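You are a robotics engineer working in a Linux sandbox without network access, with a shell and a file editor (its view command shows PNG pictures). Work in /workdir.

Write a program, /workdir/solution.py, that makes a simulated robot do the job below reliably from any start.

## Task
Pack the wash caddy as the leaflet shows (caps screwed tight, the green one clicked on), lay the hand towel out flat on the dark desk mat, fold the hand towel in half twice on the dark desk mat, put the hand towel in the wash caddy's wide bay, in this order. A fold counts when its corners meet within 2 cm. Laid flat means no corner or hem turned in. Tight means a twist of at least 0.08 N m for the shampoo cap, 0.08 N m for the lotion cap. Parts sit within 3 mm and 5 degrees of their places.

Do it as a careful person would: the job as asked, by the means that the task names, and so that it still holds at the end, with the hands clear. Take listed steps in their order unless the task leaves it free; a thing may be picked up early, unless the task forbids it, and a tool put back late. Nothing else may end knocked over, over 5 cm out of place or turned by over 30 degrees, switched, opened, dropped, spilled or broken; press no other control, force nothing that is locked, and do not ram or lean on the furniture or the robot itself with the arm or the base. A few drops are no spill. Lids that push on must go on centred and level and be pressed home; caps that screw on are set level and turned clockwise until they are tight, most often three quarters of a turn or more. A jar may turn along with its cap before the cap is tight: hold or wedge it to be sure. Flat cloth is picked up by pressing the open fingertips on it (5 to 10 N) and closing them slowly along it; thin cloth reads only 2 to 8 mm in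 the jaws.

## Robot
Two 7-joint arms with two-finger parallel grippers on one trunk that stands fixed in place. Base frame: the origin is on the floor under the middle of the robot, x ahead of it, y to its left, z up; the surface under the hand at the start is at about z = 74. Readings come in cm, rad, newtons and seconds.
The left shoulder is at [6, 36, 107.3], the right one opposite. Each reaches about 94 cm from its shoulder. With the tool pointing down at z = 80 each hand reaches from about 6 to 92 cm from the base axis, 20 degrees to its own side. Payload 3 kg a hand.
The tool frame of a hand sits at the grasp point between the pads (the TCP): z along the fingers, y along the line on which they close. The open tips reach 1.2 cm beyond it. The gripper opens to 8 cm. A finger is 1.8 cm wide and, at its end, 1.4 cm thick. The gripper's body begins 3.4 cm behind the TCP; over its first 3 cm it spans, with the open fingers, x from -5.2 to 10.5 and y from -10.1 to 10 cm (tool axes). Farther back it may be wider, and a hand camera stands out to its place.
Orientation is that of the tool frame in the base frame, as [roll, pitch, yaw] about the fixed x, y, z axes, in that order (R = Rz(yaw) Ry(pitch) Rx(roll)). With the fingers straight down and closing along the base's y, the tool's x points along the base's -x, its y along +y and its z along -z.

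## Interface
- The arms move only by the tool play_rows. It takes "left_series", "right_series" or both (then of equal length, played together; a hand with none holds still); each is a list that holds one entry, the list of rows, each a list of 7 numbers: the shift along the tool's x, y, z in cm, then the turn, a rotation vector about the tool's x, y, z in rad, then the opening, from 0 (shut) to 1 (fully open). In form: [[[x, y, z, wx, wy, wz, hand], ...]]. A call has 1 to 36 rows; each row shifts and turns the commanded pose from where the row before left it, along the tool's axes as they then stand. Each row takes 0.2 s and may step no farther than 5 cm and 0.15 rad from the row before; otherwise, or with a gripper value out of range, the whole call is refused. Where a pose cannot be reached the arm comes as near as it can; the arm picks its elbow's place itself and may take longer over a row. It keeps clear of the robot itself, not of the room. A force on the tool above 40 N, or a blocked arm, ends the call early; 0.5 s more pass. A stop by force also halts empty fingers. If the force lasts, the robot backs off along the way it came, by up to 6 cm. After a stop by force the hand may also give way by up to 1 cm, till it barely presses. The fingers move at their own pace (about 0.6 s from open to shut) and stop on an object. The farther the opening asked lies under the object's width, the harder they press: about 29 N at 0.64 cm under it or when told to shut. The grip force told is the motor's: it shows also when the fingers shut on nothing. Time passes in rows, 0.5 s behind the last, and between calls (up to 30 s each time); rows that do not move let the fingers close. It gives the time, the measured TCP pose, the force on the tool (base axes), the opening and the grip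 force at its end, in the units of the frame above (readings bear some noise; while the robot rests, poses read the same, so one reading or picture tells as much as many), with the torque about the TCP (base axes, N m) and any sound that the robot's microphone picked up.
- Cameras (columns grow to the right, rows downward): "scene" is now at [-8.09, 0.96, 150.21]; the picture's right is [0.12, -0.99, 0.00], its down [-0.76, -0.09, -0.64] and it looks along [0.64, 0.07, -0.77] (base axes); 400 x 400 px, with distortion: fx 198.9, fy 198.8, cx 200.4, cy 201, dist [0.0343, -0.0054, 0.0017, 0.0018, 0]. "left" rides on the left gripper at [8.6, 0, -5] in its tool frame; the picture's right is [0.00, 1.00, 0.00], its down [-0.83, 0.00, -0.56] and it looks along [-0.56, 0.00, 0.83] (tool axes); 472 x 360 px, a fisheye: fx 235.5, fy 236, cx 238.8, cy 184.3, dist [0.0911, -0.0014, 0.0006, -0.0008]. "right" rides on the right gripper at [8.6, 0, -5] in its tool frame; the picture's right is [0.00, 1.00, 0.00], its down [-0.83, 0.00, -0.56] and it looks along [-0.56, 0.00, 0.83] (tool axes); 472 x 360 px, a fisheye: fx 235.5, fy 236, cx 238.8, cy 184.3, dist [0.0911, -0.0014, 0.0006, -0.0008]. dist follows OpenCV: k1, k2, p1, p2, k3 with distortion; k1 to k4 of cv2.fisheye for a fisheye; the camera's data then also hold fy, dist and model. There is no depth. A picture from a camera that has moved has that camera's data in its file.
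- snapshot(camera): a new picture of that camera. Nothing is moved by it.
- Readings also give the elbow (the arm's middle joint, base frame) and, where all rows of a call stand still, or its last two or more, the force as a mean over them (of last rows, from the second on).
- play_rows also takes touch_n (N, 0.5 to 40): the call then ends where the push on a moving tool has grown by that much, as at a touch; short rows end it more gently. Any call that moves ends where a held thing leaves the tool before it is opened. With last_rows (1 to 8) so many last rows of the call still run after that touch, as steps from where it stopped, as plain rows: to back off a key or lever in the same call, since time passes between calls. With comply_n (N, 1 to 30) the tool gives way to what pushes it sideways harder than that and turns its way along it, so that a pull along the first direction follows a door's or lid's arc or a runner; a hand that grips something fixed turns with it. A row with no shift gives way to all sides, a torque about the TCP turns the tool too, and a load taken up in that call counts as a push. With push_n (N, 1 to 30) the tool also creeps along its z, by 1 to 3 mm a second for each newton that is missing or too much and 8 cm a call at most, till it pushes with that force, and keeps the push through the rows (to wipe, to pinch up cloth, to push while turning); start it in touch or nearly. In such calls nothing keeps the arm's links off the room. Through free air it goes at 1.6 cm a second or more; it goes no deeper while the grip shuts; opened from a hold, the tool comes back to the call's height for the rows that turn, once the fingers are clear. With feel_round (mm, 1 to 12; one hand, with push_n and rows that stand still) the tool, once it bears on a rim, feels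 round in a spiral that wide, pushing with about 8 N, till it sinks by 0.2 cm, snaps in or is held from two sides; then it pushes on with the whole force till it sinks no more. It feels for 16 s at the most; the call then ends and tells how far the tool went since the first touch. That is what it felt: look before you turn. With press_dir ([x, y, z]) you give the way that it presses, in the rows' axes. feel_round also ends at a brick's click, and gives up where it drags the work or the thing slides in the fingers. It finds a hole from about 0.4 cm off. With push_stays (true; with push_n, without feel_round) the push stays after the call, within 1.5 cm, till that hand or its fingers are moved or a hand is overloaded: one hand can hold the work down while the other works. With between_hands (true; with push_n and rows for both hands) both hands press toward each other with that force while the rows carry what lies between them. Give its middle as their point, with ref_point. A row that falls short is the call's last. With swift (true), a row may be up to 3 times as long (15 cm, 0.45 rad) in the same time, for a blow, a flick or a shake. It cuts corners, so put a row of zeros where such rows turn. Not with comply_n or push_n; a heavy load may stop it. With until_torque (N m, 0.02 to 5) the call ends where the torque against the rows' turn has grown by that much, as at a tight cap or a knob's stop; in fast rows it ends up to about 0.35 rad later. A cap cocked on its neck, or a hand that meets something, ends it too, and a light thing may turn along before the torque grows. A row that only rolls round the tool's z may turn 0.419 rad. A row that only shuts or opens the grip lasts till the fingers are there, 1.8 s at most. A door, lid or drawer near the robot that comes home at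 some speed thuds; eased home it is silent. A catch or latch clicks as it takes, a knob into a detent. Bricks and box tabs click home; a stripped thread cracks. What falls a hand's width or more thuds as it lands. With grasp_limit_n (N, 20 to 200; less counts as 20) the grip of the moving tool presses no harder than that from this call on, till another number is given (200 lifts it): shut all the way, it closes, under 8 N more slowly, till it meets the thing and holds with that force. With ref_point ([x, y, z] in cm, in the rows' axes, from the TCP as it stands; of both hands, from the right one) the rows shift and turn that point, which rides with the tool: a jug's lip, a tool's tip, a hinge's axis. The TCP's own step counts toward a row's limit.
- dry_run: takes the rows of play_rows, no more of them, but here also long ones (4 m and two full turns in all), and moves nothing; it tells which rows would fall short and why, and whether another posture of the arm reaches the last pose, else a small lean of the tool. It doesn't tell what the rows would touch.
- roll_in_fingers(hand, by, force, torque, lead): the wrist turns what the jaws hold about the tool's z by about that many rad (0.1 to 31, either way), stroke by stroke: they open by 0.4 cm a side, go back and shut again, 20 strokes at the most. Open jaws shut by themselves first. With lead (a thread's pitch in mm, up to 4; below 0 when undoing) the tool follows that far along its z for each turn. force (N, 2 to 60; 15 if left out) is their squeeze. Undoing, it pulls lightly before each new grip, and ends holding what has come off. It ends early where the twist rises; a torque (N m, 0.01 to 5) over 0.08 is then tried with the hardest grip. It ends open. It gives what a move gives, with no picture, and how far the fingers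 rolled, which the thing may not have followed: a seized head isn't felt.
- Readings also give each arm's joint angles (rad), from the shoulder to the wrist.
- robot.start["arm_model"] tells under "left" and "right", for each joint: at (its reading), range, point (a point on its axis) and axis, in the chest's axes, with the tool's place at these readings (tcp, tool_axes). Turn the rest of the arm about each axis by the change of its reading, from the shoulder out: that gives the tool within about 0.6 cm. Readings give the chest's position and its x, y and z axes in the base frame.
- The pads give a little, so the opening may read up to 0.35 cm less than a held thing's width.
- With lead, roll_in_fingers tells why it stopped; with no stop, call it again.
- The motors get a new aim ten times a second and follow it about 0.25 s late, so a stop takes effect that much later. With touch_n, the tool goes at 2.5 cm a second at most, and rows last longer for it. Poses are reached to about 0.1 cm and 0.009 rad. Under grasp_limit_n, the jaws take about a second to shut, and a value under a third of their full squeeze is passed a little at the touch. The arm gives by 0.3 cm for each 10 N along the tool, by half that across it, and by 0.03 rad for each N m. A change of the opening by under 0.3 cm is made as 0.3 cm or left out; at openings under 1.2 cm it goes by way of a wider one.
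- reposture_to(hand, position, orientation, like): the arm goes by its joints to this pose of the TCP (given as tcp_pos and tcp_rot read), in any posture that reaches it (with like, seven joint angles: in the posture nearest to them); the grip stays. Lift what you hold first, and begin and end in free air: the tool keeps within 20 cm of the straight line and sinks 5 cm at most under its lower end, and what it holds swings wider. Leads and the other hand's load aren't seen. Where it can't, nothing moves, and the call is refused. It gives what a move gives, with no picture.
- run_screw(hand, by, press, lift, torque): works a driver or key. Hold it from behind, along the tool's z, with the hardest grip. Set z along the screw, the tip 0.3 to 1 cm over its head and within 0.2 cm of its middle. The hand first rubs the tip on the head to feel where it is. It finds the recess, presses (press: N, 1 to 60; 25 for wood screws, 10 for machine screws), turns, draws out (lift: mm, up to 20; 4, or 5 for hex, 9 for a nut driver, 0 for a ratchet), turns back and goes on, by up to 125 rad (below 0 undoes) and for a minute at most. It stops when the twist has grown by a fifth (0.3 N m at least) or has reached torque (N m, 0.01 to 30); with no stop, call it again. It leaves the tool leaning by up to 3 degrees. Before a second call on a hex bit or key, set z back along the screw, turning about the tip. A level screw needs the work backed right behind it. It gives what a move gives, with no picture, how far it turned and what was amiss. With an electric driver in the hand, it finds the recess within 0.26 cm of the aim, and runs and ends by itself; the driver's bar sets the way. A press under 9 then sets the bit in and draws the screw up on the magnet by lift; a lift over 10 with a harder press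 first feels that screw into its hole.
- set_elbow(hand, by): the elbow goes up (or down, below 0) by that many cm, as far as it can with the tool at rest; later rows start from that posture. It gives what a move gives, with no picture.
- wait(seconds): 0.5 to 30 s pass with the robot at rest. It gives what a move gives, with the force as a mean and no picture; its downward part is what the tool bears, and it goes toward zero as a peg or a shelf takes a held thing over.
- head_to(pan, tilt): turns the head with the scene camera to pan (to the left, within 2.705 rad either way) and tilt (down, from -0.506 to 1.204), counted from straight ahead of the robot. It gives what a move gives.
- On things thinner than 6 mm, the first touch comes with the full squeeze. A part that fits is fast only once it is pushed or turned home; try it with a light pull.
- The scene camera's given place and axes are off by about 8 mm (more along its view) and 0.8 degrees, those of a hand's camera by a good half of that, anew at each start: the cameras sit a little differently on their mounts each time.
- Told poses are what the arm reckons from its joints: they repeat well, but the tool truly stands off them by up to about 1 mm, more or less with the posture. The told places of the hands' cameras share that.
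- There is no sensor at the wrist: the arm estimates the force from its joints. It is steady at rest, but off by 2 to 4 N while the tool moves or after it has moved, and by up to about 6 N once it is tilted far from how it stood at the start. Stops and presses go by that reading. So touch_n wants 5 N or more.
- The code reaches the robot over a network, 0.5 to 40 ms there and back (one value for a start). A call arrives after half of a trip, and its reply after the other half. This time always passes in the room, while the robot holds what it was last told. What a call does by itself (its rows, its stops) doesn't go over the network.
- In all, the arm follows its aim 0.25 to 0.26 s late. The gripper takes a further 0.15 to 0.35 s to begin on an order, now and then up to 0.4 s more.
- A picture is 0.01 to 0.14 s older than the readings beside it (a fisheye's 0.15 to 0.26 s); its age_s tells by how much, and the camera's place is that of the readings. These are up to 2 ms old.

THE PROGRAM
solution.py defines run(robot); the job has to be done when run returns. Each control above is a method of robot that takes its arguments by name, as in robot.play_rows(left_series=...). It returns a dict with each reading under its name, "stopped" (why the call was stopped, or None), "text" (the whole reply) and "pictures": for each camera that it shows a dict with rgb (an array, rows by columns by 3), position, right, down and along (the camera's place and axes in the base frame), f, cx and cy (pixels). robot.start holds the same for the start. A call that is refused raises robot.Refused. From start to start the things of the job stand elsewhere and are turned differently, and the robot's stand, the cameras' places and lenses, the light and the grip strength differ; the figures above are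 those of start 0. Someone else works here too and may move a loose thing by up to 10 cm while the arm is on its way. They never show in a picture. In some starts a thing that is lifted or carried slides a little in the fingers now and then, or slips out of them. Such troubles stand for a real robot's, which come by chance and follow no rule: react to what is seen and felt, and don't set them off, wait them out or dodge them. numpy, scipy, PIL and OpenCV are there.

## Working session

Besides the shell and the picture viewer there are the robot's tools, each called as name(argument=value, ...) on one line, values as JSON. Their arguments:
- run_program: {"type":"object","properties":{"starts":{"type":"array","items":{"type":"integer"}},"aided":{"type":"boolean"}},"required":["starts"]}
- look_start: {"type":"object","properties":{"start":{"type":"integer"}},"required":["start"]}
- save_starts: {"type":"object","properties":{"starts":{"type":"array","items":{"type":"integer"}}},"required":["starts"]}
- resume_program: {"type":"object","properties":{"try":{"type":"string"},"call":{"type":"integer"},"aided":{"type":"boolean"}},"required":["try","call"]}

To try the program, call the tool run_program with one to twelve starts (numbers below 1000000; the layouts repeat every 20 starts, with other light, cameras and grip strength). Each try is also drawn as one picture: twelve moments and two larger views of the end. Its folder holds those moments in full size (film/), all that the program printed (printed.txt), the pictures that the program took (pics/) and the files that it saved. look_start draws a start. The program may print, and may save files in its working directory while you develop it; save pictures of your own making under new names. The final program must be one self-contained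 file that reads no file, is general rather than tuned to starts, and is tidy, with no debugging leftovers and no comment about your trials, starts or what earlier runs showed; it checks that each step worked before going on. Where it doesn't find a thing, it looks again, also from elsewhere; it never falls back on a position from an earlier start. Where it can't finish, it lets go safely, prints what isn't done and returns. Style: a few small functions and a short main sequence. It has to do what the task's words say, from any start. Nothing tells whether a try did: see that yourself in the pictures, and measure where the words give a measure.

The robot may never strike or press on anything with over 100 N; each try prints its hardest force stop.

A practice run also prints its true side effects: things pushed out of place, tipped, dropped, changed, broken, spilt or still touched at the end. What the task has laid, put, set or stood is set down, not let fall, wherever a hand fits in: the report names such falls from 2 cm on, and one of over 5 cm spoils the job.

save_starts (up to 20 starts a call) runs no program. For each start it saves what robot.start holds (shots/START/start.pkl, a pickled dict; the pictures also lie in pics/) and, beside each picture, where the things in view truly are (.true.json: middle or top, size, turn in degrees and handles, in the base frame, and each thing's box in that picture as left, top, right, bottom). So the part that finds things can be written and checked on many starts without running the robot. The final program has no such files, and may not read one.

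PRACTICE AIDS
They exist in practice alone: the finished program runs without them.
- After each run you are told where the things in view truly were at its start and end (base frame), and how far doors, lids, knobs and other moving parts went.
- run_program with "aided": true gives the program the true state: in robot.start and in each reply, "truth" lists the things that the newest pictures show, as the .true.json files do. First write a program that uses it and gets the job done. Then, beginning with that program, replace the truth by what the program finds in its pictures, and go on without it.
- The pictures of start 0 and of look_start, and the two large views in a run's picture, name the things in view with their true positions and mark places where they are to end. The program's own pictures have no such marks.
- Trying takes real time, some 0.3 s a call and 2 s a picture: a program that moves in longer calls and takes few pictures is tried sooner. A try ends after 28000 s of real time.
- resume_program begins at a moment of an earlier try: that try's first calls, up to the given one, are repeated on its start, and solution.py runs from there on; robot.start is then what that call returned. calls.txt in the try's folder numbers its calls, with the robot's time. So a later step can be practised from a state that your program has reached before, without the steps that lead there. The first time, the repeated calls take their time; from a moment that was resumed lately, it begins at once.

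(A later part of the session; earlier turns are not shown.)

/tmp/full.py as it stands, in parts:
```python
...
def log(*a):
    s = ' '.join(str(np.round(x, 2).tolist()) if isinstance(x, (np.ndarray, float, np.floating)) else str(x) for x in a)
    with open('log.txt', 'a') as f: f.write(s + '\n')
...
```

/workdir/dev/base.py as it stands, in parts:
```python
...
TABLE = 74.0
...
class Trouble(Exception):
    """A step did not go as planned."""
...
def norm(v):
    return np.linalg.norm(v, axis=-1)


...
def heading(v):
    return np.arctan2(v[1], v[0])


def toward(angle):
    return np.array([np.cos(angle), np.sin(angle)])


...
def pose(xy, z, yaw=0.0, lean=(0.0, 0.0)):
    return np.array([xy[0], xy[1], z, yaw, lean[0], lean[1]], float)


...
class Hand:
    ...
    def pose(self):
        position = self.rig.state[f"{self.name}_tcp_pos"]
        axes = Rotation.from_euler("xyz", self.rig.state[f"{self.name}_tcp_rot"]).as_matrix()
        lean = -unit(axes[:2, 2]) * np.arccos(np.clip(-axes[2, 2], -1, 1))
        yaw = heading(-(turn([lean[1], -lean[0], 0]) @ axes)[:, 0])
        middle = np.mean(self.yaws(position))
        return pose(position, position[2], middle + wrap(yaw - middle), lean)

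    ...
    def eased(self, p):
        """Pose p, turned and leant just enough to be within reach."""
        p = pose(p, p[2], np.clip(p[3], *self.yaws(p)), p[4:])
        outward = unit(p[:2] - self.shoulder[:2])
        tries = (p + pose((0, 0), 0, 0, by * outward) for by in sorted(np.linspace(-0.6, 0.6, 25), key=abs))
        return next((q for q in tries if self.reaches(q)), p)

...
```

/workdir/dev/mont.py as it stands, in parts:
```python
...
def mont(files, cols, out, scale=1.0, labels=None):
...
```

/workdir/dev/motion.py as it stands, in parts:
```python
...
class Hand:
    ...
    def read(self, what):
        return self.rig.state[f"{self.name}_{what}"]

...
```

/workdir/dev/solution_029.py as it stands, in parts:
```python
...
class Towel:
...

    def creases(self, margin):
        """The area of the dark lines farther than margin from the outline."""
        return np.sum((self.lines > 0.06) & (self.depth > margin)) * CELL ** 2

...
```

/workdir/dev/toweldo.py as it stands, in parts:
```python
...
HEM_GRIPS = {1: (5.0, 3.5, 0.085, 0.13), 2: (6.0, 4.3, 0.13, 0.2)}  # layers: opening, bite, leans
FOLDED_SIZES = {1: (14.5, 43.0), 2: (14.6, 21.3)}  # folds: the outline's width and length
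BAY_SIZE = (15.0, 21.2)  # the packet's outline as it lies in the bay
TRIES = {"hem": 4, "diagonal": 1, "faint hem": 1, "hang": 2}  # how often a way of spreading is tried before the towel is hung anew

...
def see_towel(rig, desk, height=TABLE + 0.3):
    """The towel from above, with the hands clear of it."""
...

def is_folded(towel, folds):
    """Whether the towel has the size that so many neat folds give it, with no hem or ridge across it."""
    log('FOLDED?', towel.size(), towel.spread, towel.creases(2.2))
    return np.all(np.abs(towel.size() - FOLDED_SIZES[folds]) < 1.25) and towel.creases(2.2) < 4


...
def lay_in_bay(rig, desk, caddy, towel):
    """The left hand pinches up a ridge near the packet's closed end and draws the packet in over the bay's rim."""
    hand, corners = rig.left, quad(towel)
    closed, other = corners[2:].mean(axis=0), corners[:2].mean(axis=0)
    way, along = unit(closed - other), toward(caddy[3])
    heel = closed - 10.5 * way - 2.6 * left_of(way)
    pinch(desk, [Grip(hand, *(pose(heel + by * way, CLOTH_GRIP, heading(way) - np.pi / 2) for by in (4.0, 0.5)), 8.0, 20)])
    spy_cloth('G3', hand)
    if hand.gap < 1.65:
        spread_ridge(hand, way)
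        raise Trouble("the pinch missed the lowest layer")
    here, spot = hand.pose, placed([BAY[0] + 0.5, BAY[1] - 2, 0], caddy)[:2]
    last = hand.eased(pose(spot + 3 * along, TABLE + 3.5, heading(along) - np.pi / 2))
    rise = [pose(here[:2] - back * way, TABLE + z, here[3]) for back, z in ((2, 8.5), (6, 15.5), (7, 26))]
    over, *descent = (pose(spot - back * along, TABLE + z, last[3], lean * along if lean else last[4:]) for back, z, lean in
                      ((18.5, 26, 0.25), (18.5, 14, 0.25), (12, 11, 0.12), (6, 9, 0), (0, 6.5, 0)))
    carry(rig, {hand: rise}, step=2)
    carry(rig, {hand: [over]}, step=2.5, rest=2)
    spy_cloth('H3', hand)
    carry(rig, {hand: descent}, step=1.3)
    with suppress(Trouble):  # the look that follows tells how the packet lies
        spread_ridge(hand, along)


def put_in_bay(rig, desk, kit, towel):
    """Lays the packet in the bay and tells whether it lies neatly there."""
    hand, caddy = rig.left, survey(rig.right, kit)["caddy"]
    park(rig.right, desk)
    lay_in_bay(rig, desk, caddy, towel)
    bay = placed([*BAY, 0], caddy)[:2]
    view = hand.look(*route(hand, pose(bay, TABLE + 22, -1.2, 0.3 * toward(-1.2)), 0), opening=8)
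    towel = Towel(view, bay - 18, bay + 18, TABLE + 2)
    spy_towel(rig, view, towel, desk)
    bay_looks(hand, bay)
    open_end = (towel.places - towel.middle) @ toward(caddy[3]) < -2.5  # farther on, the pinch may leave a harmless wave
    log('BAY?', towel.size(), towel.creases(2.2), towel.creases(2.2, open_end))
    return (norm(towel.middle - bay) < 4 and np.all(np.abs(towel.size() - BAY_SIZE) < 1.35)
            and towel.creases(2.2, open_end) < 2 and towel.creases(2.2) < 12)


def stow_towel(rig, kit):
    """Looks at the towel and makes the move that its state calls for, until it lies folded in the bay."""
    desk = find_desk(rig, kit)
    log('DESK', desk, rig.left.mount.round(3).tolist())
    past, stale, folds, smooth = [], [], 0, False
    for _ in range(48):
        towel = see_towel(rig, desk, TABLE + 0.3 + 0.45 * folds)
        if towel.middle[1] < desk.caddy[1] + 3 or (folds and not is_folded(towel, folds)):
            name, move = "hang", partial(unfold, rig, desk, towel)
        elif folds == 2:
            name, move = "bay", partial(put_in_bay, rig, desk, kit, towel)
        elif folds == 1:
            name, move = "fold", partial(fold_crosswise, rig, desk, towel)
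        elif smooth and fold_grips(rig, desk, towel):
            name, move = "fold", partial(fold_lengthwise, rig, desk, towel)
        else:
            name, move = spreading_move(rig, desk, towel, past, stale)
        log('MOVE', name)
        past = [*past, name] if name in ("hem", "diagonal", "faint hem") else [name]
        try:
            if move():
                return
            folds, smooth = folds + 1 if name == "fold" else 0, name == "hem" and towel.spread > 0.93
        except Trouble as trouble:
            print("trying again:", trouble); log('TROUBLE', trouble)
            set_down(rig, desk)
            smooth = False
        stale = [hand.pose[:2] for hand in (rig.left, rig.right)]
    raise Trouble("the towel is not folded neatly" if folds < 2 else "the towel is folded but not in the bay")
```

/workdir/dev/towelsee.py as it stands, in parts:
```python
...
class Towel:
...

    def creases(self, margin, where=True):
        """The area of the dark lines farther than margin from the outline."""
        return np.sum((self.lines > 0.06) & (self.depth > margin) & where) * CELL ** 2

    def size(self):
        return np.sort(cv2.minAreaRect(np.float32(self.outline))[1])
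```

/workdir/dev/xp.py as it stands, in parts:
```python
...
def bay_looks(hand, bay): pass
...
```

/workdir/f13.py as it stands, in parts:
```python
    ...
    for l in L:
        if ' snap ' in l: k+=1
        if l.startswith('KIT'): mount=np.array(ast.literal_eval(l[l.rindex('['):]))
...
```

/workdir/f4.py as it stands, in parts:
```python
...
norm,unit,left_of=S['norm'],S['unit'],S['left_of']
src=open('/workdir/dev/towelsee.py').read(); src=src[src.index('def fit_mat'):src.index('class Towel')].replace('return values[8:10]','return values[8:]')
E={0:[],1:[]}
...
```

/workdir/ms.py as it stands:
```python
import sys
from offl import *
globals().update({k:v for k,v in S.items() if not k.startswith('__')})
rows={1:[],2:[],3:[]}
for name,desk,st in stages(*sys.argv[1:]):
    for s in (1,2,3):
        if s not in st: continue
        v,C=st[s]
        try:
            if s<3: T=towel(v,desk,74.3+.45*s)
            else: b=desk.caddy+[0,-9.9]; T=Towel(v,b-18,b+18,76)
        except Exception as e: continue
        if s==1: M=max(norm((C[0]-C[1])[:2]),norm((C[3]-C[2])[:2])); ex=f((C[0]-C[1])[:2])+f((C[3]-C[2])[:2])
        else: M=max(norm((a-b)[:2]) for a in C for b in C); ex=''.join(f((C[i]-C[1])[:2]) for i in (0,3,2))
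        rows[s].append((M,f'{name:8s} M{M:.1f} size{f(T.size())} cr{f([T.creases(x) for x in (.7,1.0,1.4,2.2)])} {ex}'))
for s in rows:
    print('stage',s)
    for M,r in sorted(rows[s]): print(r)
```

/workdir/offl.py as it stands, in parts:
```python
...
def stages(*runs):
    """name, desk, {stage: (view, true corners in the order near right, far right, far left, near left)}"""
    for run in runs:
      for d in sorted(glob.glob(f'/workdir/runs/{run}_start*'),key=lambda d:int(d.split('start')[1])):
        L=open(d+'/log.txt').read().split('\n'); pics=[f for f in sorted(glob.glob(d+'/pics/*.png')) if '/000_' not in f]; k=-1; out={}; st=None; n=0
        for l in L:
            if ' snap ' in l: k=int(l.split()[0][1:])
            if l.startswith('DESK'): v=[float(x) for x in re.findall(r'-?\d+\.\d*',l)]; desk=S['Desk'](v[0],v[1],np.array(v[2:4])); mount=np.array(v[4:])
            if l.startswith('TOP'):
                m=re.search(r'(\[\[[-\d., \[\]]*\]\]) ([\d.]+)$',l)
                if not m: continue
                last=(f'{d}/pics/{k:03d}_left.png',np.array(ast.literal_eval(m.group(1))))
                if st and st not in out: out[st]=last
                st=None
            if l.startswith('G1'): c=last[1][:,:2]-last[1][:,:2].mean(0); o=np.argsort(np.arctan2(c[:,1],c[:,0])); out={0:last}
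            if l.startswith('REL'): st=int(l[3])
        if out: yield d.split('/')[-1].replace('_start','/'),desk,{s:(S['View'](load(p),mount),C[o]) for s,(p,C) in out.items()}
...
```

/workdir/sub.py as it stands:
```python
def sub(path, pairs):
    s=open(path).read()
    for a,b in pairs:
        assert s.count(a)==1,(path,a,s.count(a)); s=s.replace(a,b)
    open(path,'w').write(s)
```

```bash
cd /workdir; python3 - <<'EOF'
from sub import sub
sub('offl.py',[("if ' snap ' in l: k=int(l.split()[0][1:])","if ' snap ' in l: k+=1"),("last=(f'{d}/pics/{k:03d}_left.png',","last=(pics[k],"),("k=-1; out={}","k=-1+len(pics)-sum(' snap ' in l for l in L); out={}")])
EOF
python3 ms.py 028 030 038 049 > /tmp/ms.txt; awk '/stage 2/{p=1} p' /tmp/ms.txt | cut -c1-130
```

```text
stage 2
030/46   M0.6 size(14.8,21.3) cr( 0.0, 0.0, 0.0, 0.0) ( 0.0,-0.5)( 0.3,-0.5)( 0.0,-0.6)
030/51   M0.6 size(14.6,21.7) cr( 0.0, 0.0, 0.0, 0.0) (-0.3,-0.2)( 0.1,-0.6)( 0.0,-0.5)
049/12   M0.7 size(14.8,22.0) cr( 0.0, 0.0, 0.0, 0.0) ( 0.3,-0.2)( 0.3,-0.6)( 0.7, 0.0)
049/2    M0.7 size(14.6,21.9) cr( 0.0, 0.0, 0.0, 0.0) (-0.1,-0.5)( 0.3,-0.4)( 0.5,-0.1)
049/17   M0.8 size(14.6,22.0) cr( 0.0, 0.0, 0.0, 0.0) ( 0.0,-0.3)( 0.6,-0.5)( 0.3,-0.3)
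030/49   M0.8 size(14.6,21.9) cr( 0.0, 0.0, 0.0, 0.0) (-0.1,-0.2)( 0.6,-0.5)( 0.4,-0.2)
028/99   M0.8 size(14.9,21.6) cr( 0.0, 0.0, 0.0, 0.0) (-0.2,-0.4)( 0.6,-0.3)( 0.3,-0.3)
028/86   M0.8 size(15.0,21.3) cr( 1.0, 0.8, 0.2, 0.0) (-0.1,-0.3)( 0.7,-0.2)( 0.6, 0.1)
028/81   M0.9 size(14.6,21.6) cr( 0.0, 0.0, 0.0, 0.0) (-0.3,-0.1)( 0.5,-0.4)( 0.1,-0.5)
028/83   M0.9 size(14.7,21.7) cr( 0.0, 0.0, 0.0, 0.0) (-0.2,-0.8)( 0.5,-0.3)( 0.3,-0.4)
030/53   M0.9 size(14.9,21.3) cr( 0.0, 0.0, 0.0, 0.0) ( 0.3,-0.5)( 0.7,-0.6)( 0.6,-0.1)
028/82   M0.9 size(14.9,20.9) cr( 0.0, 0.0, 0.0, 0.0) ( 0.8, 0.2)( 0.8, 0.1)( 0.7, 0.6)
028/89   M1.0 size(14.8,21.9) cr( 0.0, 0.0, 0.0, 0.0) ( 0.3,-0.2)( 0.8,-0.5)( 0.8, 0.5)
049/1    M1.0 size(15.2,21.9) cr( 0.0, 0.0, 0.0, 0.0) (-0.2,-0.2)( 0.8,-0.1)( 0.6, 0.3)
049/8    M1.0 size(14.8,22.2) cr( 0.0, 0.0, 0.0, 0.0) (-0.2,-0.4)( 0.8,-0.5)( 0.6,-0.1)
049/19   M1.0 size(14.8,21.7) cr( 0.8, 0.1, 0.0, 0.0) (-0.7,-0.2)( 0.3, 0.0)(-0.1,-0.4)
049/4    M1.1 size(14.5,22.0) cr( 0.0, 0.0, 0.0, 0.0) (-0.3,-0.8)( 0.7,-0.4)( 0.2,-0.5)
028/80   M1.1 size(15.0,21.2) cr( 0.0, 0.0, 0.0, 0.0) ( 0.2,-0.3)( 1.1, 0.2)( 1.0, 0.4)
038/118  M1.1 size(15.4,22.1) cr( 0.0, 0.0, 0.0, 0.0) ( 0.3,-0.4)( 0.7,-0.9)( 1.1, 0.1)
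030/57   M1.2 size(15.1,22.1) cr( 0.0, 0.0, 0.0, 0.0) (-0.3,-0.2)( 0.7,-0.8)( 0.6,-0.3)
049/18   M1.2 size(14.9,22.0) cr( 0.0, 0.0, 0.0, 0.0) (-0.3,-0.4)( 0.8, 0.0)( 0.7, 0.1)
038/112  M1.2 size(15.0,21.9) cr( 0.0, 0.0, 0.0, 0.0) (-0.1,-0.4)( 1.1,-0.5)( 0.9,-0.2)
049/0    M1.3 size(15.0,21.8) cr( 0.0, 0.0, 0.0, 0.0) ( 0.2,-0.2)( 0.6,-0.4)( 1.0, 0.8)
038/114  M1.3 size(15.0,21.7) cr( 0.2, 0.2, 0.0, 0.0) (-0.1,-0.3)( 1.1, 0.2)( 0.7,-0.2)
038/116  M1.3 size(15.2,22.2) cr( 0.5, 0.4, 0.2, 0.0) ( 0.0,-0.4)( 1.2,-0.5)( 1.1,-0.1)
028/98   M1.3 size(15.1,21.3) cr( 3.3, 2.9, 1.8, 0.1) ( 0.5,-0.2)( 1.3, 0.2)( 1.0, 0.7)
038/111  M1.3 size(15.2,22.1) cr( 0.0, 0.0, 0.0, 0.0) (-0.2,-0.3)( 0.9,-0.4)( 1.0, 0.3)
030/40   M1.4 size(14.9,21.7) cr( 0.4, 0.3, 0.2, 0.0) (-0.3,-0.4)( 1.0, 0.0)( 0.8, 0.2)
049/14   M1.4 size(15.1,21.9) cr( 0.0, 0.0, 0.0, 0.0) ( 0.8,-0.2)( 1.1,-0.5)( 1.3, 0.4)
038/121  M1.4 size(15.1,22.0) cr( 0.0, 0.0, 0.0, 0.0) (-0.2,-0.2)( 1.2,-0.1)( 1.1, 0.2)
028/87   M1.5 size(15.2,21.9) cr( 0.2, 0.1, 0.0, 0.0) ( 0.1,-0.1)( 0.9,-0.8)( 1.1, 0.7)
028/88   M1.5 size(15.0,21.8) cr( 0.0, 0.0, 0.0, 0.0) ( 0.8, 0.1)( 1.1,-0.5)( 1.3, 0.8)
038/115  M1.6 size(15.3,21.4) cr( 0.6, 0.5, 0.3, 0.0) ( 0.4,-0.3)( 1.6,-0.2)( 1.2,-0.2)
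028/84   M1.6 size(14.8,21.8) cr( 0.0, 0.0, 0.0, 0.0) (-0.4,-0.2)( 0.6,-0.2)( 0.6, 1.1)
028/93   M1.6 size(15.1,21.3) cr( 0.0, 0.0, 0.0, 0.0) ( 0.3, 0.3)( 0.7, 0.2)( 1.0, 1.3)
038/117  M1.7 size(15.2,22.0) cr( 0.4, 0.3, 0.2, 0.0) (-0.3,-0.5)( 1.2, 0.2)( 0.8, 0.0)
038/120  M1.8 size(15.6,22.1) cr( 2.2, 1.9, 0.8, 0.0) ( 0.3,-0.8)( 1.3,-1.2)( 1.4,-1.1)
038/126  M1.8 size(15.3,22.3) cr( 0.8, 0.6, 0.3, 0.0) (-0.6,-0.8)( 1.2,-0.5)( 1.1,-0.3)
038/113  M1.9 size(15.5,21.9) cr( 3.7, 2.9, 1.2, 0.0) ( 0.7,-0.4)( 1.7,-0.6)( 1.9,-0.1)
049/15   M2.4 size(14.9,21.6) cr( 0.0, 0.0, 0.0, 0.0) (-1.6,-0.6)( 0.6, 0.4)( 0.7, 0.1)
stage 3
038/121  M0.4 size(14.5,21.2) cr( 0.0, 0.0, 0.0, 0.0) (-0.2, 0.4)(-0.4, 0.0)( 0.0, 0.2)
038/116  M0.5 size(14.4,21.1) cr( 0.1, 0.1, 0.1, 0.0) (-0.2, 0.3)(-0.4,-0.2)( 0.0, 0.1)
028/99   M0.6 size(15.1,20.7) cr( 2.4, 2.0, 1.5, 0.6) (-0.4, 0.2)(-0.6, 0.0)(-0.3, 0.0)
030/51   M0.6 size(14.6,21.4) cr( 0.0, 0.0, 0.0, 0.0) ( 0.3, 0.0)(-0.3, 0.2)( 0.1,-0.3)
038/115  M0.6 size(14.4,20.9) cr( 0.0, 0.0, 0.0, 0.0) (-0.1, 0.0)(-0.4,-0.5)(-0.6, 0.1)
038/113  M0.7 size(14.3,21.0) cr( 0.0, 0.0, 0.0, 0.0) (-0.3, 0.0)(-0.7,-0.1)(-0.2, 0.2)
030/57   M0.7 size(14.3,21.0) cr( 0.1, 0.1, 0.1, 0.1) ( 0.3, 0.1)(-0.4, 0.3)( 0.1, 0.7)
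030/40   M0.8 size(14.4,21.1) cr( 0.0, 0.0, 0.0, 0.0) (-0.1, 0.5)(-0.2,-0.2)(-0.5, 0.5)
038/111  M1.0 size(14.3,21.2) cr( 0.0, 0.0, 0.0, 0.0) (-0.4, 0.7)(-0.8, 0.6)( 0.0, 0.4)
038/112  M1.0 size(14.4,21.0) cr( 0.0, 0.0, 0.0, 0.0) ( 0.0, 0.5)(-0.3, 0.0)( 0.7, 0.1)
038/120  M1.0 size(14.6,21.1) cr( 0.0, 0.0, 0.0, 0.0) (-0.2,-0.2)(-1.0, 0.2)(-0.5,-0.4)
038/114  M1.1 size(14.9,21.1) cr( 0.3, 0.3, 0.3, 0.3) (-0.2,-0.3)( 0.2,-1.1)( 0.1,-1.0)
028/80   M1.1 size(14.8,20.6) cr( 0.7, 0.6, 0.4, 0.1) ( 0.1, 0.2)( 1.0,-0.5)( 1.0,-0.3)
028/89   M1.1 size(14.2,20.8) cr( 0.2, 0.1, 0.0, 0.0) ( 0.0, 0.1)(-0.6, 0.3)( 0.5, 0.6)
028/86   M1.2 size(14.4,21.3) cr( 0.9, 0.5, 0.0, 0.0) ( 0.3, 0.1)( 1.0, 0.0)( 1.1, 0.5)
038/117  M1.3 size(14.8,20.9) cr( 0.0, 0.0, 0.0, 0.0) ( 0.1,-0.5)( 0.9,-0.7)( 1.0,-0.8)
028/81   M1.3 size(14.8,21.1) cr( 0.4, 0.2, 0.0, 0.0) (-0.3, 0.4)(-0.6, 0.1)( 0.5,-0.6)
030/49   M1.3 size(14.4,20.8) cr( 0.7, 0.7, 0.7, 0.7) ( 0.2, 0.9)(-0.2, 0.7)( 0.1, 1.3)
028/84   M1.3 size(14.2,21.2) cr( 3.0, 1.8, 0.0, 0.0) ( 0.1, 0.3)(-0.5, 0.2)( 0.8, 0.5)
028/87   M1.5 size(14.4,20.8) cr( 1.6, 0.6, 0.0, 0.0) ( 0.1,-0.3)(-0.6, 0.0)( 0.8,-0.4)
028/83   M1.5 size(15.2,20.9) cr( 1.4, 1.4, 1.4, 1.4) (-0.1, 0.2)( 0.3, 0.2)( 1.0,-0.8)
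030/46   M1.5 size(14.7,20.7) cr( 0.0, 0.0, 0.0, 0.0) ( 0.0,-0.4)(-0.6, 0.6)(-0.9, 0.8)
028/88   M1.6 size(15.1,20.9) cr( 0.7, 0.1, 0.0, 0.0) ( 0.0,-0.2)(-0.4,-0.3)( 1.1,-0.8)
038/118  M1.6 size(15.0,21.2) cr( 0.3, 0.3, 0.3, 0.3) (-0.2,-0.1)(-0.6,-0.2)( 0.8,-1.0)
038/126  M1.7 size(14.5,21.0) cr( 0.3, 0.3, 0.3, 0.1) (-0.9, 0.8)(-1.5, 0.5)(-1.6, 0.7)
028/98   M1.8 size(15.3,20.5) cr( 0.0, 0.0, 0.0, 0.0) (-0.1, 0.0)( 1.1,-1.3)( 1.4,-1.0)
```

```bash
cd /workdir; awk '/stage 2/{p=1} !p' /tmp/ms.txt | cut -c1-130; for d in runs/028_start* runs/030_start* runs/038_start* runs/049_start*; do echo -n "${d#runs/} "; grep -B3 -h "^G1" $d/log.txt | grep PINCH | tail -1; done | paste - - - - 
```

```text
stage 1
028/93   M0.4 size(14.4,42.9) cr( 0.0, 0.0, 0.0, 0.0) ( 0.0, 0.3)( 0.1,-0.4)
028/87   M0.6 size(14.1,42.5) cr( 0.1, 0.0, 0.0, 0.0) (-0.2, 0.0)(-0.3,-0.5)
049/14   M0.6 size(14.5,42.9) cr( 0.0, 0.0, 0.0, 0.0) ( 0.6, 0.0)(-0.4,-0.3)
028/84   M0.7 size(14.2,42.8) cr( 0.0, 0.0, 0.0, 0.0) (-0.6,-0.3)( 0.0,-0.7)
028/88   M0.7 size(14.5,43.1) cr( 0.0, 0.0, 0.0, 0.0) ( 0.6, 0.1)(-0.2,-0.7)
049/0    M0.8 size(14.1,42.5) cr( 0.0, 0.0, 0.0, 0.0) ( 0.0,-0.1)(-0.3,-0.7)
028/82   M0.8 size(14.5,43.2) cr( 3.0, 1.5, 0.2, 0.0) ( 0.1, 0.3)( 0.0,-0.8)
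038/113  M0.9 size(14.5,43.1) cr( 0.0, 0.0, 0.0, 0.0) ( 0.6,-0.3)( 0.3,-0.8)
049/12   M0.9 size(14.3,42.7) cr( 0.0, 0.0, 0.0, 0.0) ( 0.1,-0.2)( 0.1,-0.9)
049/13   M0.9 size(14.4,42.9) cr( 0.4, 0.0, 0.0, 0.0) ( 0.0, 0.1)( 0.1,-0.9)
030/57   M0.9 size(14.3,43.0) cr( 0.0, 0.0, 0.0, 0.0) (-0.4,-0.2)( 0.2,-0.9)
028/86   M0.9 size(14.7,43.0) cr( 0.0, 0.0, 0.0, 0.0) (-0.3,-0.2)( 0.3,-0.9)
030/40   M1.0 size(14.2,42.9) cr( 0.7, 0.0, 0.0, 0.0) (-0.4,-0.4)( 0.0,-1.0)
030/49   M1.0 size(14.3,42.9) cr( 0.5, 0.1, 0.0, 0.0) (-0.2,-0.1)( 0.0,-1.0)
038/111  M1.0 size(14.3,42.9) cr( 0.2, 0.0, 0.0, 0.0) (-0.5,-0.3)( 0.0,-1.0)
030/53   M1.0 size(14.3,43.1) cr( 0.0, 0.0, 0.0, 0.0) (-0.2,-0.4)(-0.2,-1.0)
038/118  M1.0 size(14.3,42.8) cr( 0.0, 0.0, 0.0, 0.0) (-0.1,-0.4)(-0.2,-1.0)
049/8    M1.0 size(14.2,43.0) cr( 1.4, 0.4, 0.0, 0.0) (-0.2,-0.3)( 0.2,-1.0)
038/139  M1.0 size(14.3,43.0) cr( 0.0, 0.0, 0.0, 0.0) (-0.5,-0.1)( 0.3,-1.0)
028/98   M1.0 size(14.3,43.0) cr( 0.0, 0.0, 0.0, 0.0) ( 0.4,-0.1)( 0.3,-1.0)
038/121  M1.1 size(14.3,42.8) cr( 1.2, 0.2, 0.0, 0.0) (-0.3,-0.2)( 0.1,-1.1)
049/1    M1.1 size(14.2,42.9) cr( 0.2, 0.0, 0.0, 0.0) (-0.2,-0.2)( 0.1,-1.1)
028/80   M1.1 size(14.4,43.2) cr( 1.5, 0.6, 0.0, 0.0) ( 0.0,-0.2)( 0.1,-1.1)
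038/126  M1.1 size(14.7,43.2) cr( 0.8, 0.2, 0.0, 0.0) (-0.5,-0.7)(-0.1,-1.1)
028/81   M1.1 size(14.1,43.0) cr( 0.0, 0.0, 0.0, 0.0) (-0.4,-0.1)( 0.5,-1.0)
038/115  M1.1 size(14.3,42.8) cr( 0.0, 0.0, 0.0, 0.0) ( 0.1,-0.3)( 0.5,-1.0)
049/18   M1.2 size(14.4,43.1) cr( 0.3, 0.0, 0.0, 0.0) (-0.3,-0.3)( 0.0,-1.2)
028/89   M1.2 size(14.4,42.9) cr( 0.0, 0.0, 0.0, 0.0) ( 0.0,-0.2)( 0.1,-1.2)
038/120  M1.2 size(14.4,43.0) cr( 2.9, 1.0, 0.0, 0.0) (-0.6,-0.6)(-0.1,-1.2)
038/114  M1.2 size(14.3,43.2) cr( 0.6, 0.0, 0.0, 0.0) (-0.4,-0.3)( 0.3,-1.2)
030/51   M1.2 size(14.1,42.9) cr( 0.0, 0.0, 0.0, 0.0) (-0.5,-0.2)( 0.3,-1.2)
038/117  M1.2 size(14.1,43.3) cr( 0.0, 0.0, 0.0, 0.0) (-0.7,-0.5)( 0.3,-1.2)
038/112  M1.3 size(14.1,42.8) cr( 1.2, 0.2, 0.0, 0.0) (-0.1,-0.4)( 0.0,-1.3)
038/116  M1.3 size(14.4,42.8) cr( 0.0, 0.0, 0.0, 0.0) (-0.1,-0.3)( 0.0,-1.3)
028/99   M1.3 size(14.4,43.2) cr( 0.0, 0.0, 0.0, 0.0) (-0.7,-0.4)( 0.0,-1.3)
049/2    M1.3 size(14.4,42.9) cr( 0.0, 0.0, 0.0, 0.0) (-0.1,-0.5)( 0.2,-1.3)
049/17   M1.5 size(14.3,42.8) cr( 0.0, 0.0, 0.0, 0.0) ( 0.0,-0.2)( 0.4,-1.4)
030/46   M1.5 size(14.3,43.1) cr( 0.0, 0.0, 0.0, 0.0) (-0.4,-0.5)(-0.1,-1.5)
049/4    M1.5 size(14.4,43.1) cr( 0.1, 0.0, 0.0, 0.0) (-0.2,-0.7)( 0.6,-1.4)
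028/83   M1.6 size(14.4,43.4) cr( 2.7, 1.5, 0.4, 0.0) (-0.8,-0.7)( 0.4,-1.5)
049/19   M1.8 size(14.2,43.1) cr( 0.2, 0.2, 0.1, 0.0) (-0.9,-0.1)( 0.3,-1.8)
049/15   M1.9 size(14.5,43.0) cr( 2.1, 2.1, 1.9, 0.9) (-1.4,-0.6)( 0.1,-1.9)
028_start80 PINCH [0.41, 0.39]	028_start81 PINCH [0.54, 0.39]	028_start82 PINCH [0.42, 0.4]	028_start83 PINCH [0.42, 0.42]
028_start84 PINCH [0.47, 0.43]	028_start86 PINCH [0.56, 0.41]	028_start87 PINCH [0.59, 0.41]	028_start88 PINCH [0.43, 0.43]
028_start89 PINCH [0.42, 0.42]	028_start93 PINCH [0.42, 0.42]	028_start98 PINCH [0.43, 0.43]	028_start99 PINCH [0.46, 0.44]
030_start40 PINCH [0.46, 0.6]	030_start46 PINCH [0.42, 0.44]	030_start49 PINCH [0.45, 0.42]	030_start51 PINCH [0.58, 0.58]
030_start53 PINCH [0.61, 0.4]	030_start57 PINCH [0.59, 0.42]	038_start111 PINCH [0.45, 0.42]	038_start112 PINCH [0.43, 0.43]
038_start113 PINCH [0.41, 0.41]	038_start114 PINCH [0.39, 0.39]	038_start115 PINCH [0.46, 0.46]	038_start116 PINCH [0.42, 0.38]
038_start117 PINCH [0.61, 0.58]	038_start118 PINCH [0.45, 0.45]	038_start120 PINCH [0.46, 0.6]	038_start121 PINCH [0.57, 0.53]
038_start126 PINCH [0.43, 0.4]	038_start139 PINCH [0.47, 0.45]	049_start0 PINCH [0.42, 0.42]	049_start1 PINCH [0.53, 0.42]
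049_start12 PINCH [0.41, 0.59]	049_start13 PINCH [0.4, 0.57]	049_start14 PINCH [0.44, 0.59]	049_start15 PINCH [0.61, 0.54]
049_start17 PINCH [0.42, 0.44]	049_start18 PINCH [0.59, 0.59]	049_start19 PINCH [0.55, 0.4]	049_start2 PINCH [0.46, 0.6]
049_start4 PINCH [0.6, 0.57]	049_start8 PINCH [0.43, 0.43]		
```

```bash
cd /workdir; cat mont.py | head -30; ls runs/049_start19/pics/*left.png | tail -14; grep -n -E "REL3|H3|G3" runs/049_start19/log.txt runs/049_start0/log.txt | cut -c1-250
```

```text
import sys, cv2, numpy as np
def mont(files, cols, out, scale=1.0, labels=None):
    ims=[cv2.imread(f) if isinstance(f,str) else f for f in files]
    ims=[cv2.resize(i,None,fx=scale,fy=scale,interpolation=cv2.INTER_CUBIC if scale>1 else cv2.INTER_AREA) for i in ims]
    h=max(i.shape[0] for i in ims); w=max(i.shape[1] for i in ims)
    rows=(len(ims)+cols-1)//cols
    M=np.zeros((rows*h,cols*w,3),np.uint8)
    for k,i in enumerate(ims):
        r,c=divmod(k,cols); M[r*h:r*h+i.shape[0],c*w:c*w+i.shape[1]]=i
        if labels: cv2.putText(M,str(labels[k]),(c*w+4,r*h+16),0,0.5,(0,255,255),1)
    cv2.imwrite(out,M)
if __name__=='__main__':
    out=sys.argv[1]; cols=int(sys.argv[2]); sc=float(sys.argv[3]); fs=sys.argv[4:]
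    mont(fs,cols,out,sc,[f.split('/')[-1][:-4] for f in fs])
runs/049_start19/pics/183_left.png
runs/049_start19/pics/187_left.png
runs/049_start19/pics/191_left.png
runs/049_start19/pics/196_left.png
runs/049_start19/pics/203_left.png
runs/049_start19/pics/216_left.png
runs/049_start19/pics/220_left.png
runs/049_start19/pics/228_left.png
runs/049_start19/pics/240_left.png
runs/049_start19/pics/244_left.png
runs/049_start19/pics/251_left.png
runs/049_start19/pics/263_left.png
runs/049_start19/pics/268_left.png
runs/049_start19/pics/275_left.png
runs/049_start19/log.txt:203:G3 [[69.79, 10.43, 76.98, 0.04, -0.0, -0.01]] [[74.9, 0.8, 76.0], [75.1, 1.0, 75.3], [74.1, 0.7, 74.9], [74.7, 1.0, 74.3]]
runs/049_start19/log.txt:207:H3 [[40.49, -24.46, 100.05, -1.57, 0.25, 0.0]] [[38.1, -30.3, 90.9], [39.2, -29.4, 89.6], [39.9, -29.4, 88.8], [42.0, -29.5, 88.3]]
runs/049_start19/log.txt:212:REL3 [[59.16, -24.56, 77.49, -1.58, -0.17, 0.19]] [[50.6, -31.6, 76.6], [51.3, -31.5, 76.1], [51.5, -31.6, 75.5], [51.8, -31.7, 75.0]]
runs/049_start19/log.txt:240:REL3 [[59.1, -24.48, 77.5, -1.58, -0.17, 0.18]] [[50.6, -31.4, 76.6], [51.1, -31.2, 76.1], [51.3, -31.2, 75.5], [51.6, -31.7, 74.9]]
runs/049_start19/log.txt:267:REL3 [[59.06, -24.57, 77.49, -1.57, -0.17, 0.19]] [[51.8, -31.7, 77.8], [51.8, -31.3, 77.0], [52.3, -31.7, 76.6], [52.2, -31.8, 76.0]]
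runs/049_start19/log.txt:294:REL3 [[59.08, -24.62, 78.22, -1.57, -0.18, 0.18]] [[52.0, -31.7, 76.4], [51.5, -31.4, 76.1], [51.3, -31.5, 75.5], [49.6, -31.3, 75.0]]
runs/049_start0/log.txt:179:G3 [[64.02, 30.42, 77.04, 0.15, -0.01, 0.0]] [[69.9, 19.8, 75.4], [70.3, 21.3, 76.1], [69.3, 20.1, 74.3], [69.5, 19.9, 74.9]]
runs/049_start0/log.txt:183:H3 [[35.41, -4.54, 99.91, -1.57, 0.25, 0.0]] [[32.8, -10.7, 88.5], [31.2, -10.6, 90.6], [34.3, -10.1, 86.8], [33.5, -9.9, 87.6]]
runs/049_start0/log.txt:188:REL3 [[54.12, -4.79, 77.8, -1.58, -0.01, 0.0]] [[43.2, -10.9, 76.0], [44.5, -11.0, 76.8], [43.8, -11.0, 74.9], [43.8, -10.8, 75.5]]
runs/049_start0/log.txt:216:REL3 [[53.87, -4.58, 77.45, -1.57, -0.0, 0.0]] [[43.3, -9.2, 75.9], [44.7, -9.2, 76.8], [44.4, -9.9, 74.9], [44.3, -9.5, 75.5]]
runs/049_start0/log.txt:243:REL3 [[53.97, -4.64, 77.37, -1.57, -0.0, -0.0]] [[43.0, -8.6, 75.9], [44.3, -8.9, 76.8], [44.2, -9.8, 75.0], [44.1, -9.3, 75.5]]
runs/049_start0/log.txt:270:REL3 [[53.9, -4.65, 77.65, -1.57, -0.0, 0.01]] [[42.7, -8.3, 75.9], [44.2, -8.8, 76.8], [44.0, -9.5, 75.0], [43.8, -9.2, 75.5]]
```

```bash
cd /workdir; grep -n -E "^(G2|REL2|TOP|PINCH)" runs/049_start13/log.txt | sed -n 10,22p | cut -c1-260; python3 - <<'EOF'
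import glob,cv2,numpy as np
from mont import mont
L=open('runs/049_start13/log.txt').read().split('\n')
pics=[f for f in sorted(glob.glob('runs/049_start13/pics/*.png')) if '/000_' not in f]; k=-1+len(pics)-sum(' snap ' in l for l in L); out=[]
for l in L:
    if ' snap ' in l: k+=1
    if l.startswith(('G2','REL2')): out.append(pics[k])
    if l.startswith('REL2'): out.append(pics[k+1])
print(out); mont(out[:6],3,'v/a.png',1.0,[o[-12:] for o in out])
EOF
```

```text
138:PINCH [0.6, 0.5]
150:TOP 6 1.03 [([30.5, 12.0], 1), ([58.2, 9.0], 1), ([62.8, 50.8], 1), ([35.0, 53.9], 1)] [[62.1, 50.8, 75.3], [34.8, 53.7, 74.3], [30.6, 12.3, 74.3], [57.7, 9.6, 75.4]] 1.0
163:PINCH [0.5, 0.53]
178:TOP 7 0.51 [([44.9, 9.7], 1), ([58.7, 8.9], 1), ([63.0, 50.5], 1), ([49.0, 52.9], 1)] [[62.0, 50.8, 74.9], [61.8, 49.7, 76.4], [58.1, 9.3, 76.1], [58.3, 9.5, 75.3]] 0.51
187:PINCH [0.78]
189:G2 [[55.22, 46.97, 77.1, -0.09, 0.02, 0.2]] [[60.4, 50.2, 76.5], [60.1, 47.4, 80.0], [58.1, 9.5, 76.0], [58.2, 9.7, 75.3]]
192:REL2 [[52.7, 12.58, 79.1, -0.09, -0.05, -0.55]] [[58.3, 14.3, 80.9], [53.1, 11.2, 76.1], [58.1, 9.2, 75.8], [58.2, 9.4, 75.1]]
198:TOP 8 0.28 [([45.3, 9.1], 1), ([58.5, 8.7], 0), ([61.0, 29.5], 1), ([46.7, 30.3], 1)] [[58.3, 9.8, 76.4], [54.4, 10.0, 75.4], [58.2, 9.3, 75.7], [58.3, 9.4, 75.1]] 0.26
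206:PINCH [0.5]
214:TOP 9 0.32 [([34.4, 9.2], 0), ([45.5, 11.2], 0), ([57.4, 30.7], 0), ([46.2, 36.0], 1), ([37.4, 28.1], 0), ([31.1, 14.1], 0)] [[38.8, 21.8, 77.0], [48.8, 26.6, 77.5], [55.9, 27.2, 74.6], [46.5, 36.1, 75.1]] 0.31
222:PINCH [0.65]
230:TOP 10 0.45 [([36.8, 7.4], 0), ([53.9, 19.1], 0), ([59.9, 46.7], 1), ([44.2, 39.3], 0)] [[59.5, 46.6, 74.7], [47.4, 25.5, 74.3], [35.2, 9.9, 74.3], [47.7, 26.0, 74.8]] 0.45
242:PINCH [0.6, 0.47]Traceback (most recent call last):
  File "<stdin>", line 8, in <module>
IndexError: list index out of range
```

View /workdir/v/a.png

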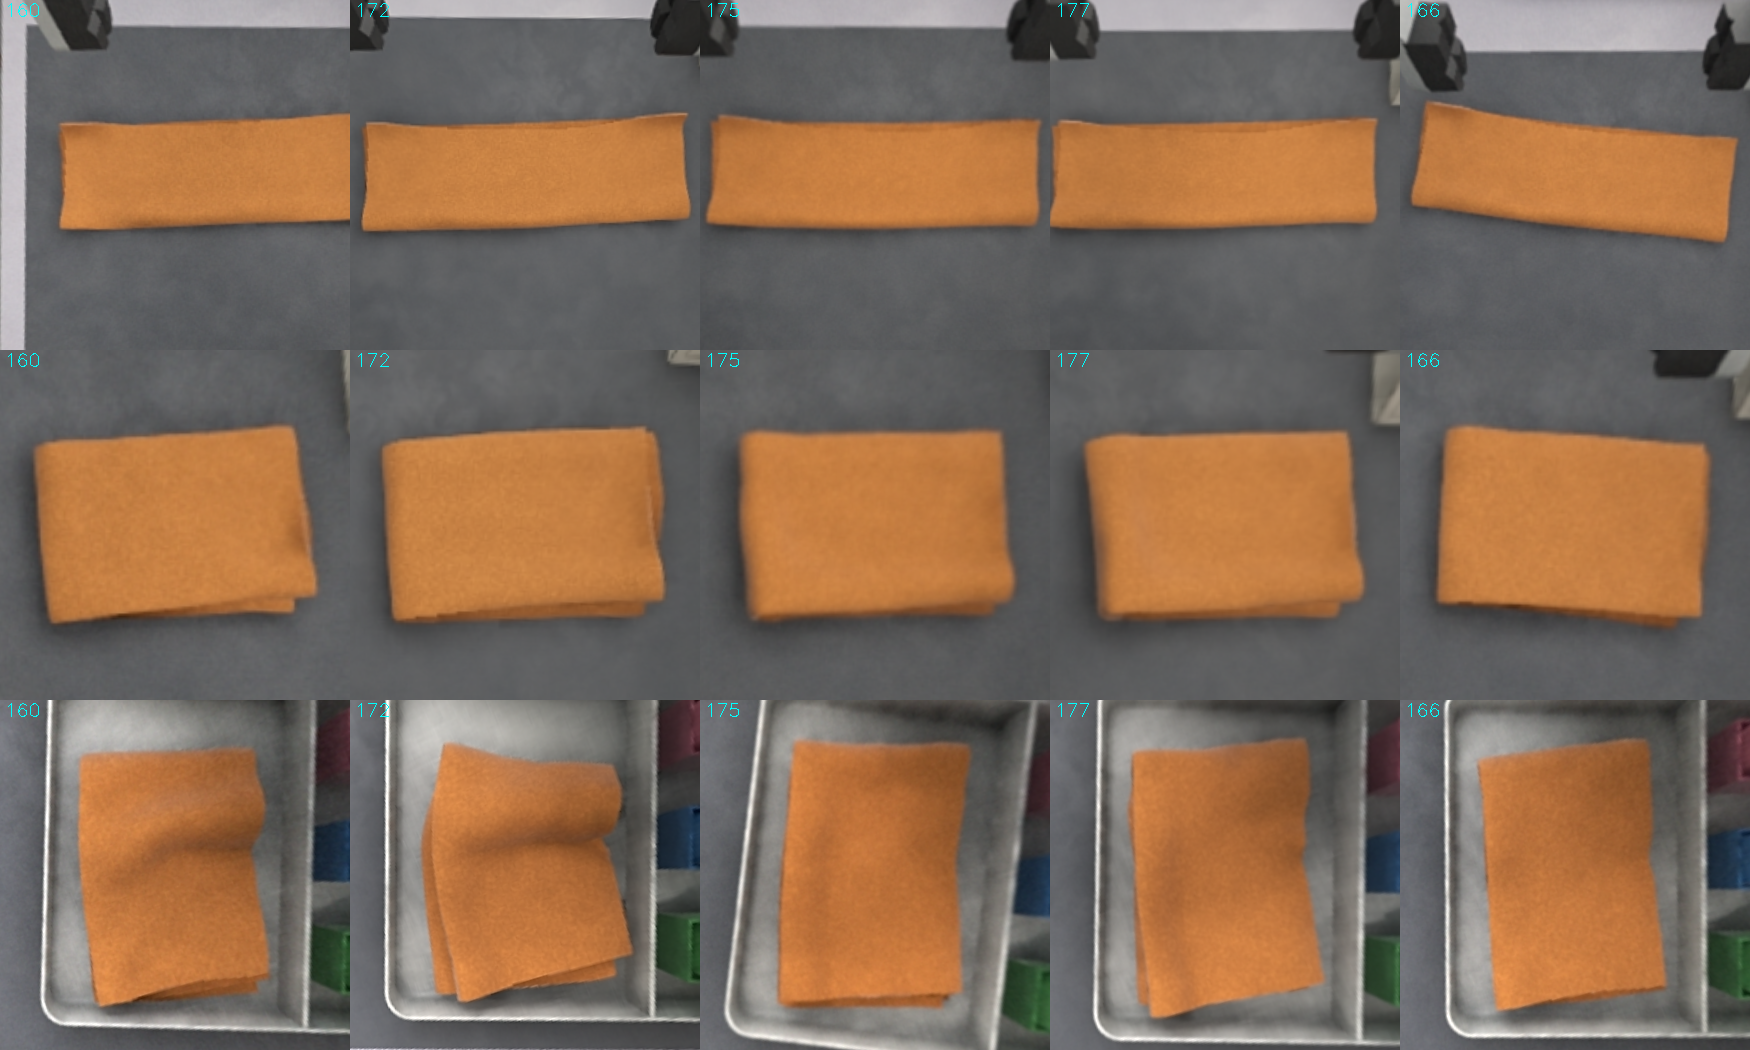

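```bash
cd /workdir; cp dev/toweldo.py dev/toweldo_048.py; python3 - <<'EOF'
from sub import sub
sub('dev/toweldo.py',[
('''FOLDED_SIZES = {1: (14.5, 43.0), 2: (14.6, 21.3)}  # folds: the outline's width and length
BAY_SIZE = (15.0, 21.2)  # the packet's outline as it lies in the bay
''','''NEAT = {1: ((13.3, 41.7), (15.1, 44.2), 1.4, 1.3),  # least and greatest outline, and the creases' margin and greatest area
        2: ((13.4, 20.2), (15.65, 22.55), 2.2, 4.0),
        "bay": ((13.4, 20.4), (14.9, 22.0), 2.2, 2.5)}
'''),
('''def is_folded(towel, folds):
    """Whether the towel has the size that so many neat folds give it, with no hem or ridge across it."""
    log('FOLDED?', towel.size(), towel.spread, towel.creases(2.2))
    return np.all(np.abs(towel.size() - FOLDED_SIZES[folds]) < 1.25) and towel.creases(2.2) < 4
''','''def is_neat(towel, stage):
    """Whether the towel has the outline that meeting corners give it at that stage, with no hem or ridge across it."""
    least, most, margin, area = NEAT[stage]
    log('FOLDED?', stage, towel.size(), towel.spread, towel.creases(margin))
    neat = np.all((least < towel.size()) & (towel.size() < most)) and towel.creases(margin) < area
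    if not neat:
        print(f"not neat at stage {stage}: outline {towel.size().round(1)}, creases {towel.creases(margin):.1f}")
    return neat
'''),
('''    last = hand.eased(pose(spot + 3 * along, TABLE + 3.5, heading(along) - np.pi / 2))
    rise''','''    last = hand.eased(pose(spot + 3 * along, TABLE + 3.5, heading(along) - np.pi / 2))
    spot += 7 * last[4:]  # leaning fingers lay the cloth ahead of them
    last = hand.eased(pose(spot + 3 * along, TABLE + 3.5, last[3]))
    rise'''),
('''    bay_looks(hand, bay)
    open_end = (towel.places - towel.middle) @ toward(caddy[3]) < -2.5  # farther on, the pinch may leave a harmless wave
    log('BAY?', towel.size(), towel.creases(2.2), towel.creases(2.2, open_end))
    return (norm(towel.middle - bay) < 4 and np.all(np.abs(towel.size() - BAY_SIZE) < 1.35)
            and towel.creases(2.2, open_end) < 2 and towel.creases(2.2) < 12)
''','''    return norm(towel.middle - bay) < 4 and is_neat(towel, "bay")
'''),
('''    for _ in range(48):
        towel = see_towel(rig, desk, TABLE + 0.3 + 0.45 * folds)
        if towel.middle[1] < desk.caddy[1] + 3 or (folds and not is_folded(towel, folds)):
''','''    for moves in range(MOST_MOVES):
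        towel = see_towel(rig, desk, TABLE + 0.3 + 0.45 * folds)
        if past == ["bay"] and towel.middle[1] < desk.caddy[1] and moves > MOST_MOVES - 22:
            raise Trouble("the towel lies in the bay, but its corners may not meet")
        if towel.middle[1] < desk.caddy[1] + 3 or (folds and not is_neat(towel, folds)):
'''),
('''TRIES = {''','''MOST_MOVES = 56
TRIES = {'''),
])
sub('dev/towelsee.py',[('''def creases(self, margin, where=True):''','''def creases(self, margin):'''),(''' & (self.depth > margin) & where)''',''' & (self.depth > margin))''')])
EOF
cat dev/main.py; cat clean.py; cat dev/mt.py dev/mf.py; cat var.sh
```

```text
# ---------------------------------------------------------------- the job

def run(robot):
    rig = Rig(robot)
    undone = ["packing the caddy", "folding the towel and putting it in the bay"]
    try:
        kit = pack_caddy(rig)
        undone.pop(0)
        stow_towel(rig, kit)
    except Trouble as trouble:
        print(f"Not done: {', '.join(undone)} ({trouble})"); log('GIVE UP', trouble)
    for hand in (rig.left, rig.right):
        with suppress(Trouble):
            hand.withdraw(TABLE + 28)
# builds the final solution.py from dev/ without the debugging hooks
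import re, ast, collections
src='\n\n'.join(open(f'/workdir/dev/{n}.py').read().strip('\n')+'\n' for n in 'base kitsee kitdo towelsee toweldo main'.split())
out=[]
for l in src.split('\n'):
    if re.match(r'\s*(log|spy\w*|bay_looks)\(',l): continue
    out.append(re.sub(r'; log\(.*\)$','',l).rstrip())
src='\n'.join(out)
assert not re.search(r'\b(log|spy\w*|truth|VARIANT)\b',src)
open('/workdir/solution.py','w').write(src)
t=ast.parse(src)
loads=collections.Counter(n.id for n in ast.walk(t) if isinstance(n,ast.Name) and isinstance(n.ctx,ast.Load))+collections.Counter(n.attr for n in ast.walk(t) if isinstance(n,ast.Attribute) and isinstance(n.ctx,ast.Load))
for n in ast.walk(t):
    if isinstance(n,(ast.FunctionDef,ast.ClassDef)) and not loads[n.name] and n.name not in('run','__init__'): print('unused',n.name)
    if isinstance(n,ast.alias) and not loads[n.asname or n.name]: print('unused import',n.name)
    if isinstance(n,ast.FunctionDef):
        ld={x.id for x in ast.walk(n) if isinstance(x,ast.Name) and isinstance(x.ctx,ast.Load)}
        for x in ast.walk(n):
            v=x.id if isinstance(x,ast.Name) and isinstance(x.ctx,ast.Store) else x.arg if isinstance(x,ast.arg) else None
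            if v and v not in ld and v not in('_','self'): print('unused var',n.name,v)
for n in t.body:
    if isinstance(n,ast.Assign):
        for x in ast.walk(n):
            if isinstance(x,ast.Name) and isinstance(x.ctx,ast.Store) and not loads[x.id]: print('unused const',x.id)
print(len(out),'lines; longest',max(map(len,out)))
def run(robot):
    rig = Rig(Spy(robot))
    c = rig.robot.truth['wash caddy']['centre']
    kit = {'caddy': pose([c[0], c[1] - 9.75], CADDY_FLOOR)}
    globals()['survey'] = lambda hand, k: kit
    log('P', {})
    try:
        stow_towel(rig, kit)
    except Trouble as t:
        log('GIVE UP', t); print('give up', t)
_run, _is_folded = run, is_folded
_FORCE = [None]
def is_folded(towel, folds):
    ok = _is_folded(towel, folds)
    stage = 3 if abs(towel.origin[0] - towel.middle[0]) < 22 and towel.depth.shape[0] < 200 else folds
    if _FORCE[0] == stage:
        _FORCE[0] = None; log('FORCED', stage, ok); return False
    return ok
def run(robot):
    _FORCE[0] = VARIANT.get(layout(robot))
    log('P', {}); _run(Spy(robot))
#!/bin/bash
# var.sh 'dict' files...
v="$1"; shift; python3 build.py "$@"; python3 - "$v" <<'P'
import sys; s=open('/workdir/solution.py').read().replace('VARIANT',sys.argv[1]); open('/workdir/solution.py','w').write(s)
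P
date
```

```bash
cd /workdir; python3 - <<'EOF'
from sub import sub
sub('dev/toweldo.py',[
('''        print(f"not neat at stage {stage}: outline {towel.size().round(1)}, creases {towel.creases(margin):.1f}")
''','''        print("trying again: the folded towel is not neat")
''')])
EOF
sed -i 's/_is_folded/_is_neat/g; s/is_folded/is_neat/g' dev/mf.py; python3 clean.py; cp solution.py dev/solution_050.py
```

```text
1355 lines; longest 148
```

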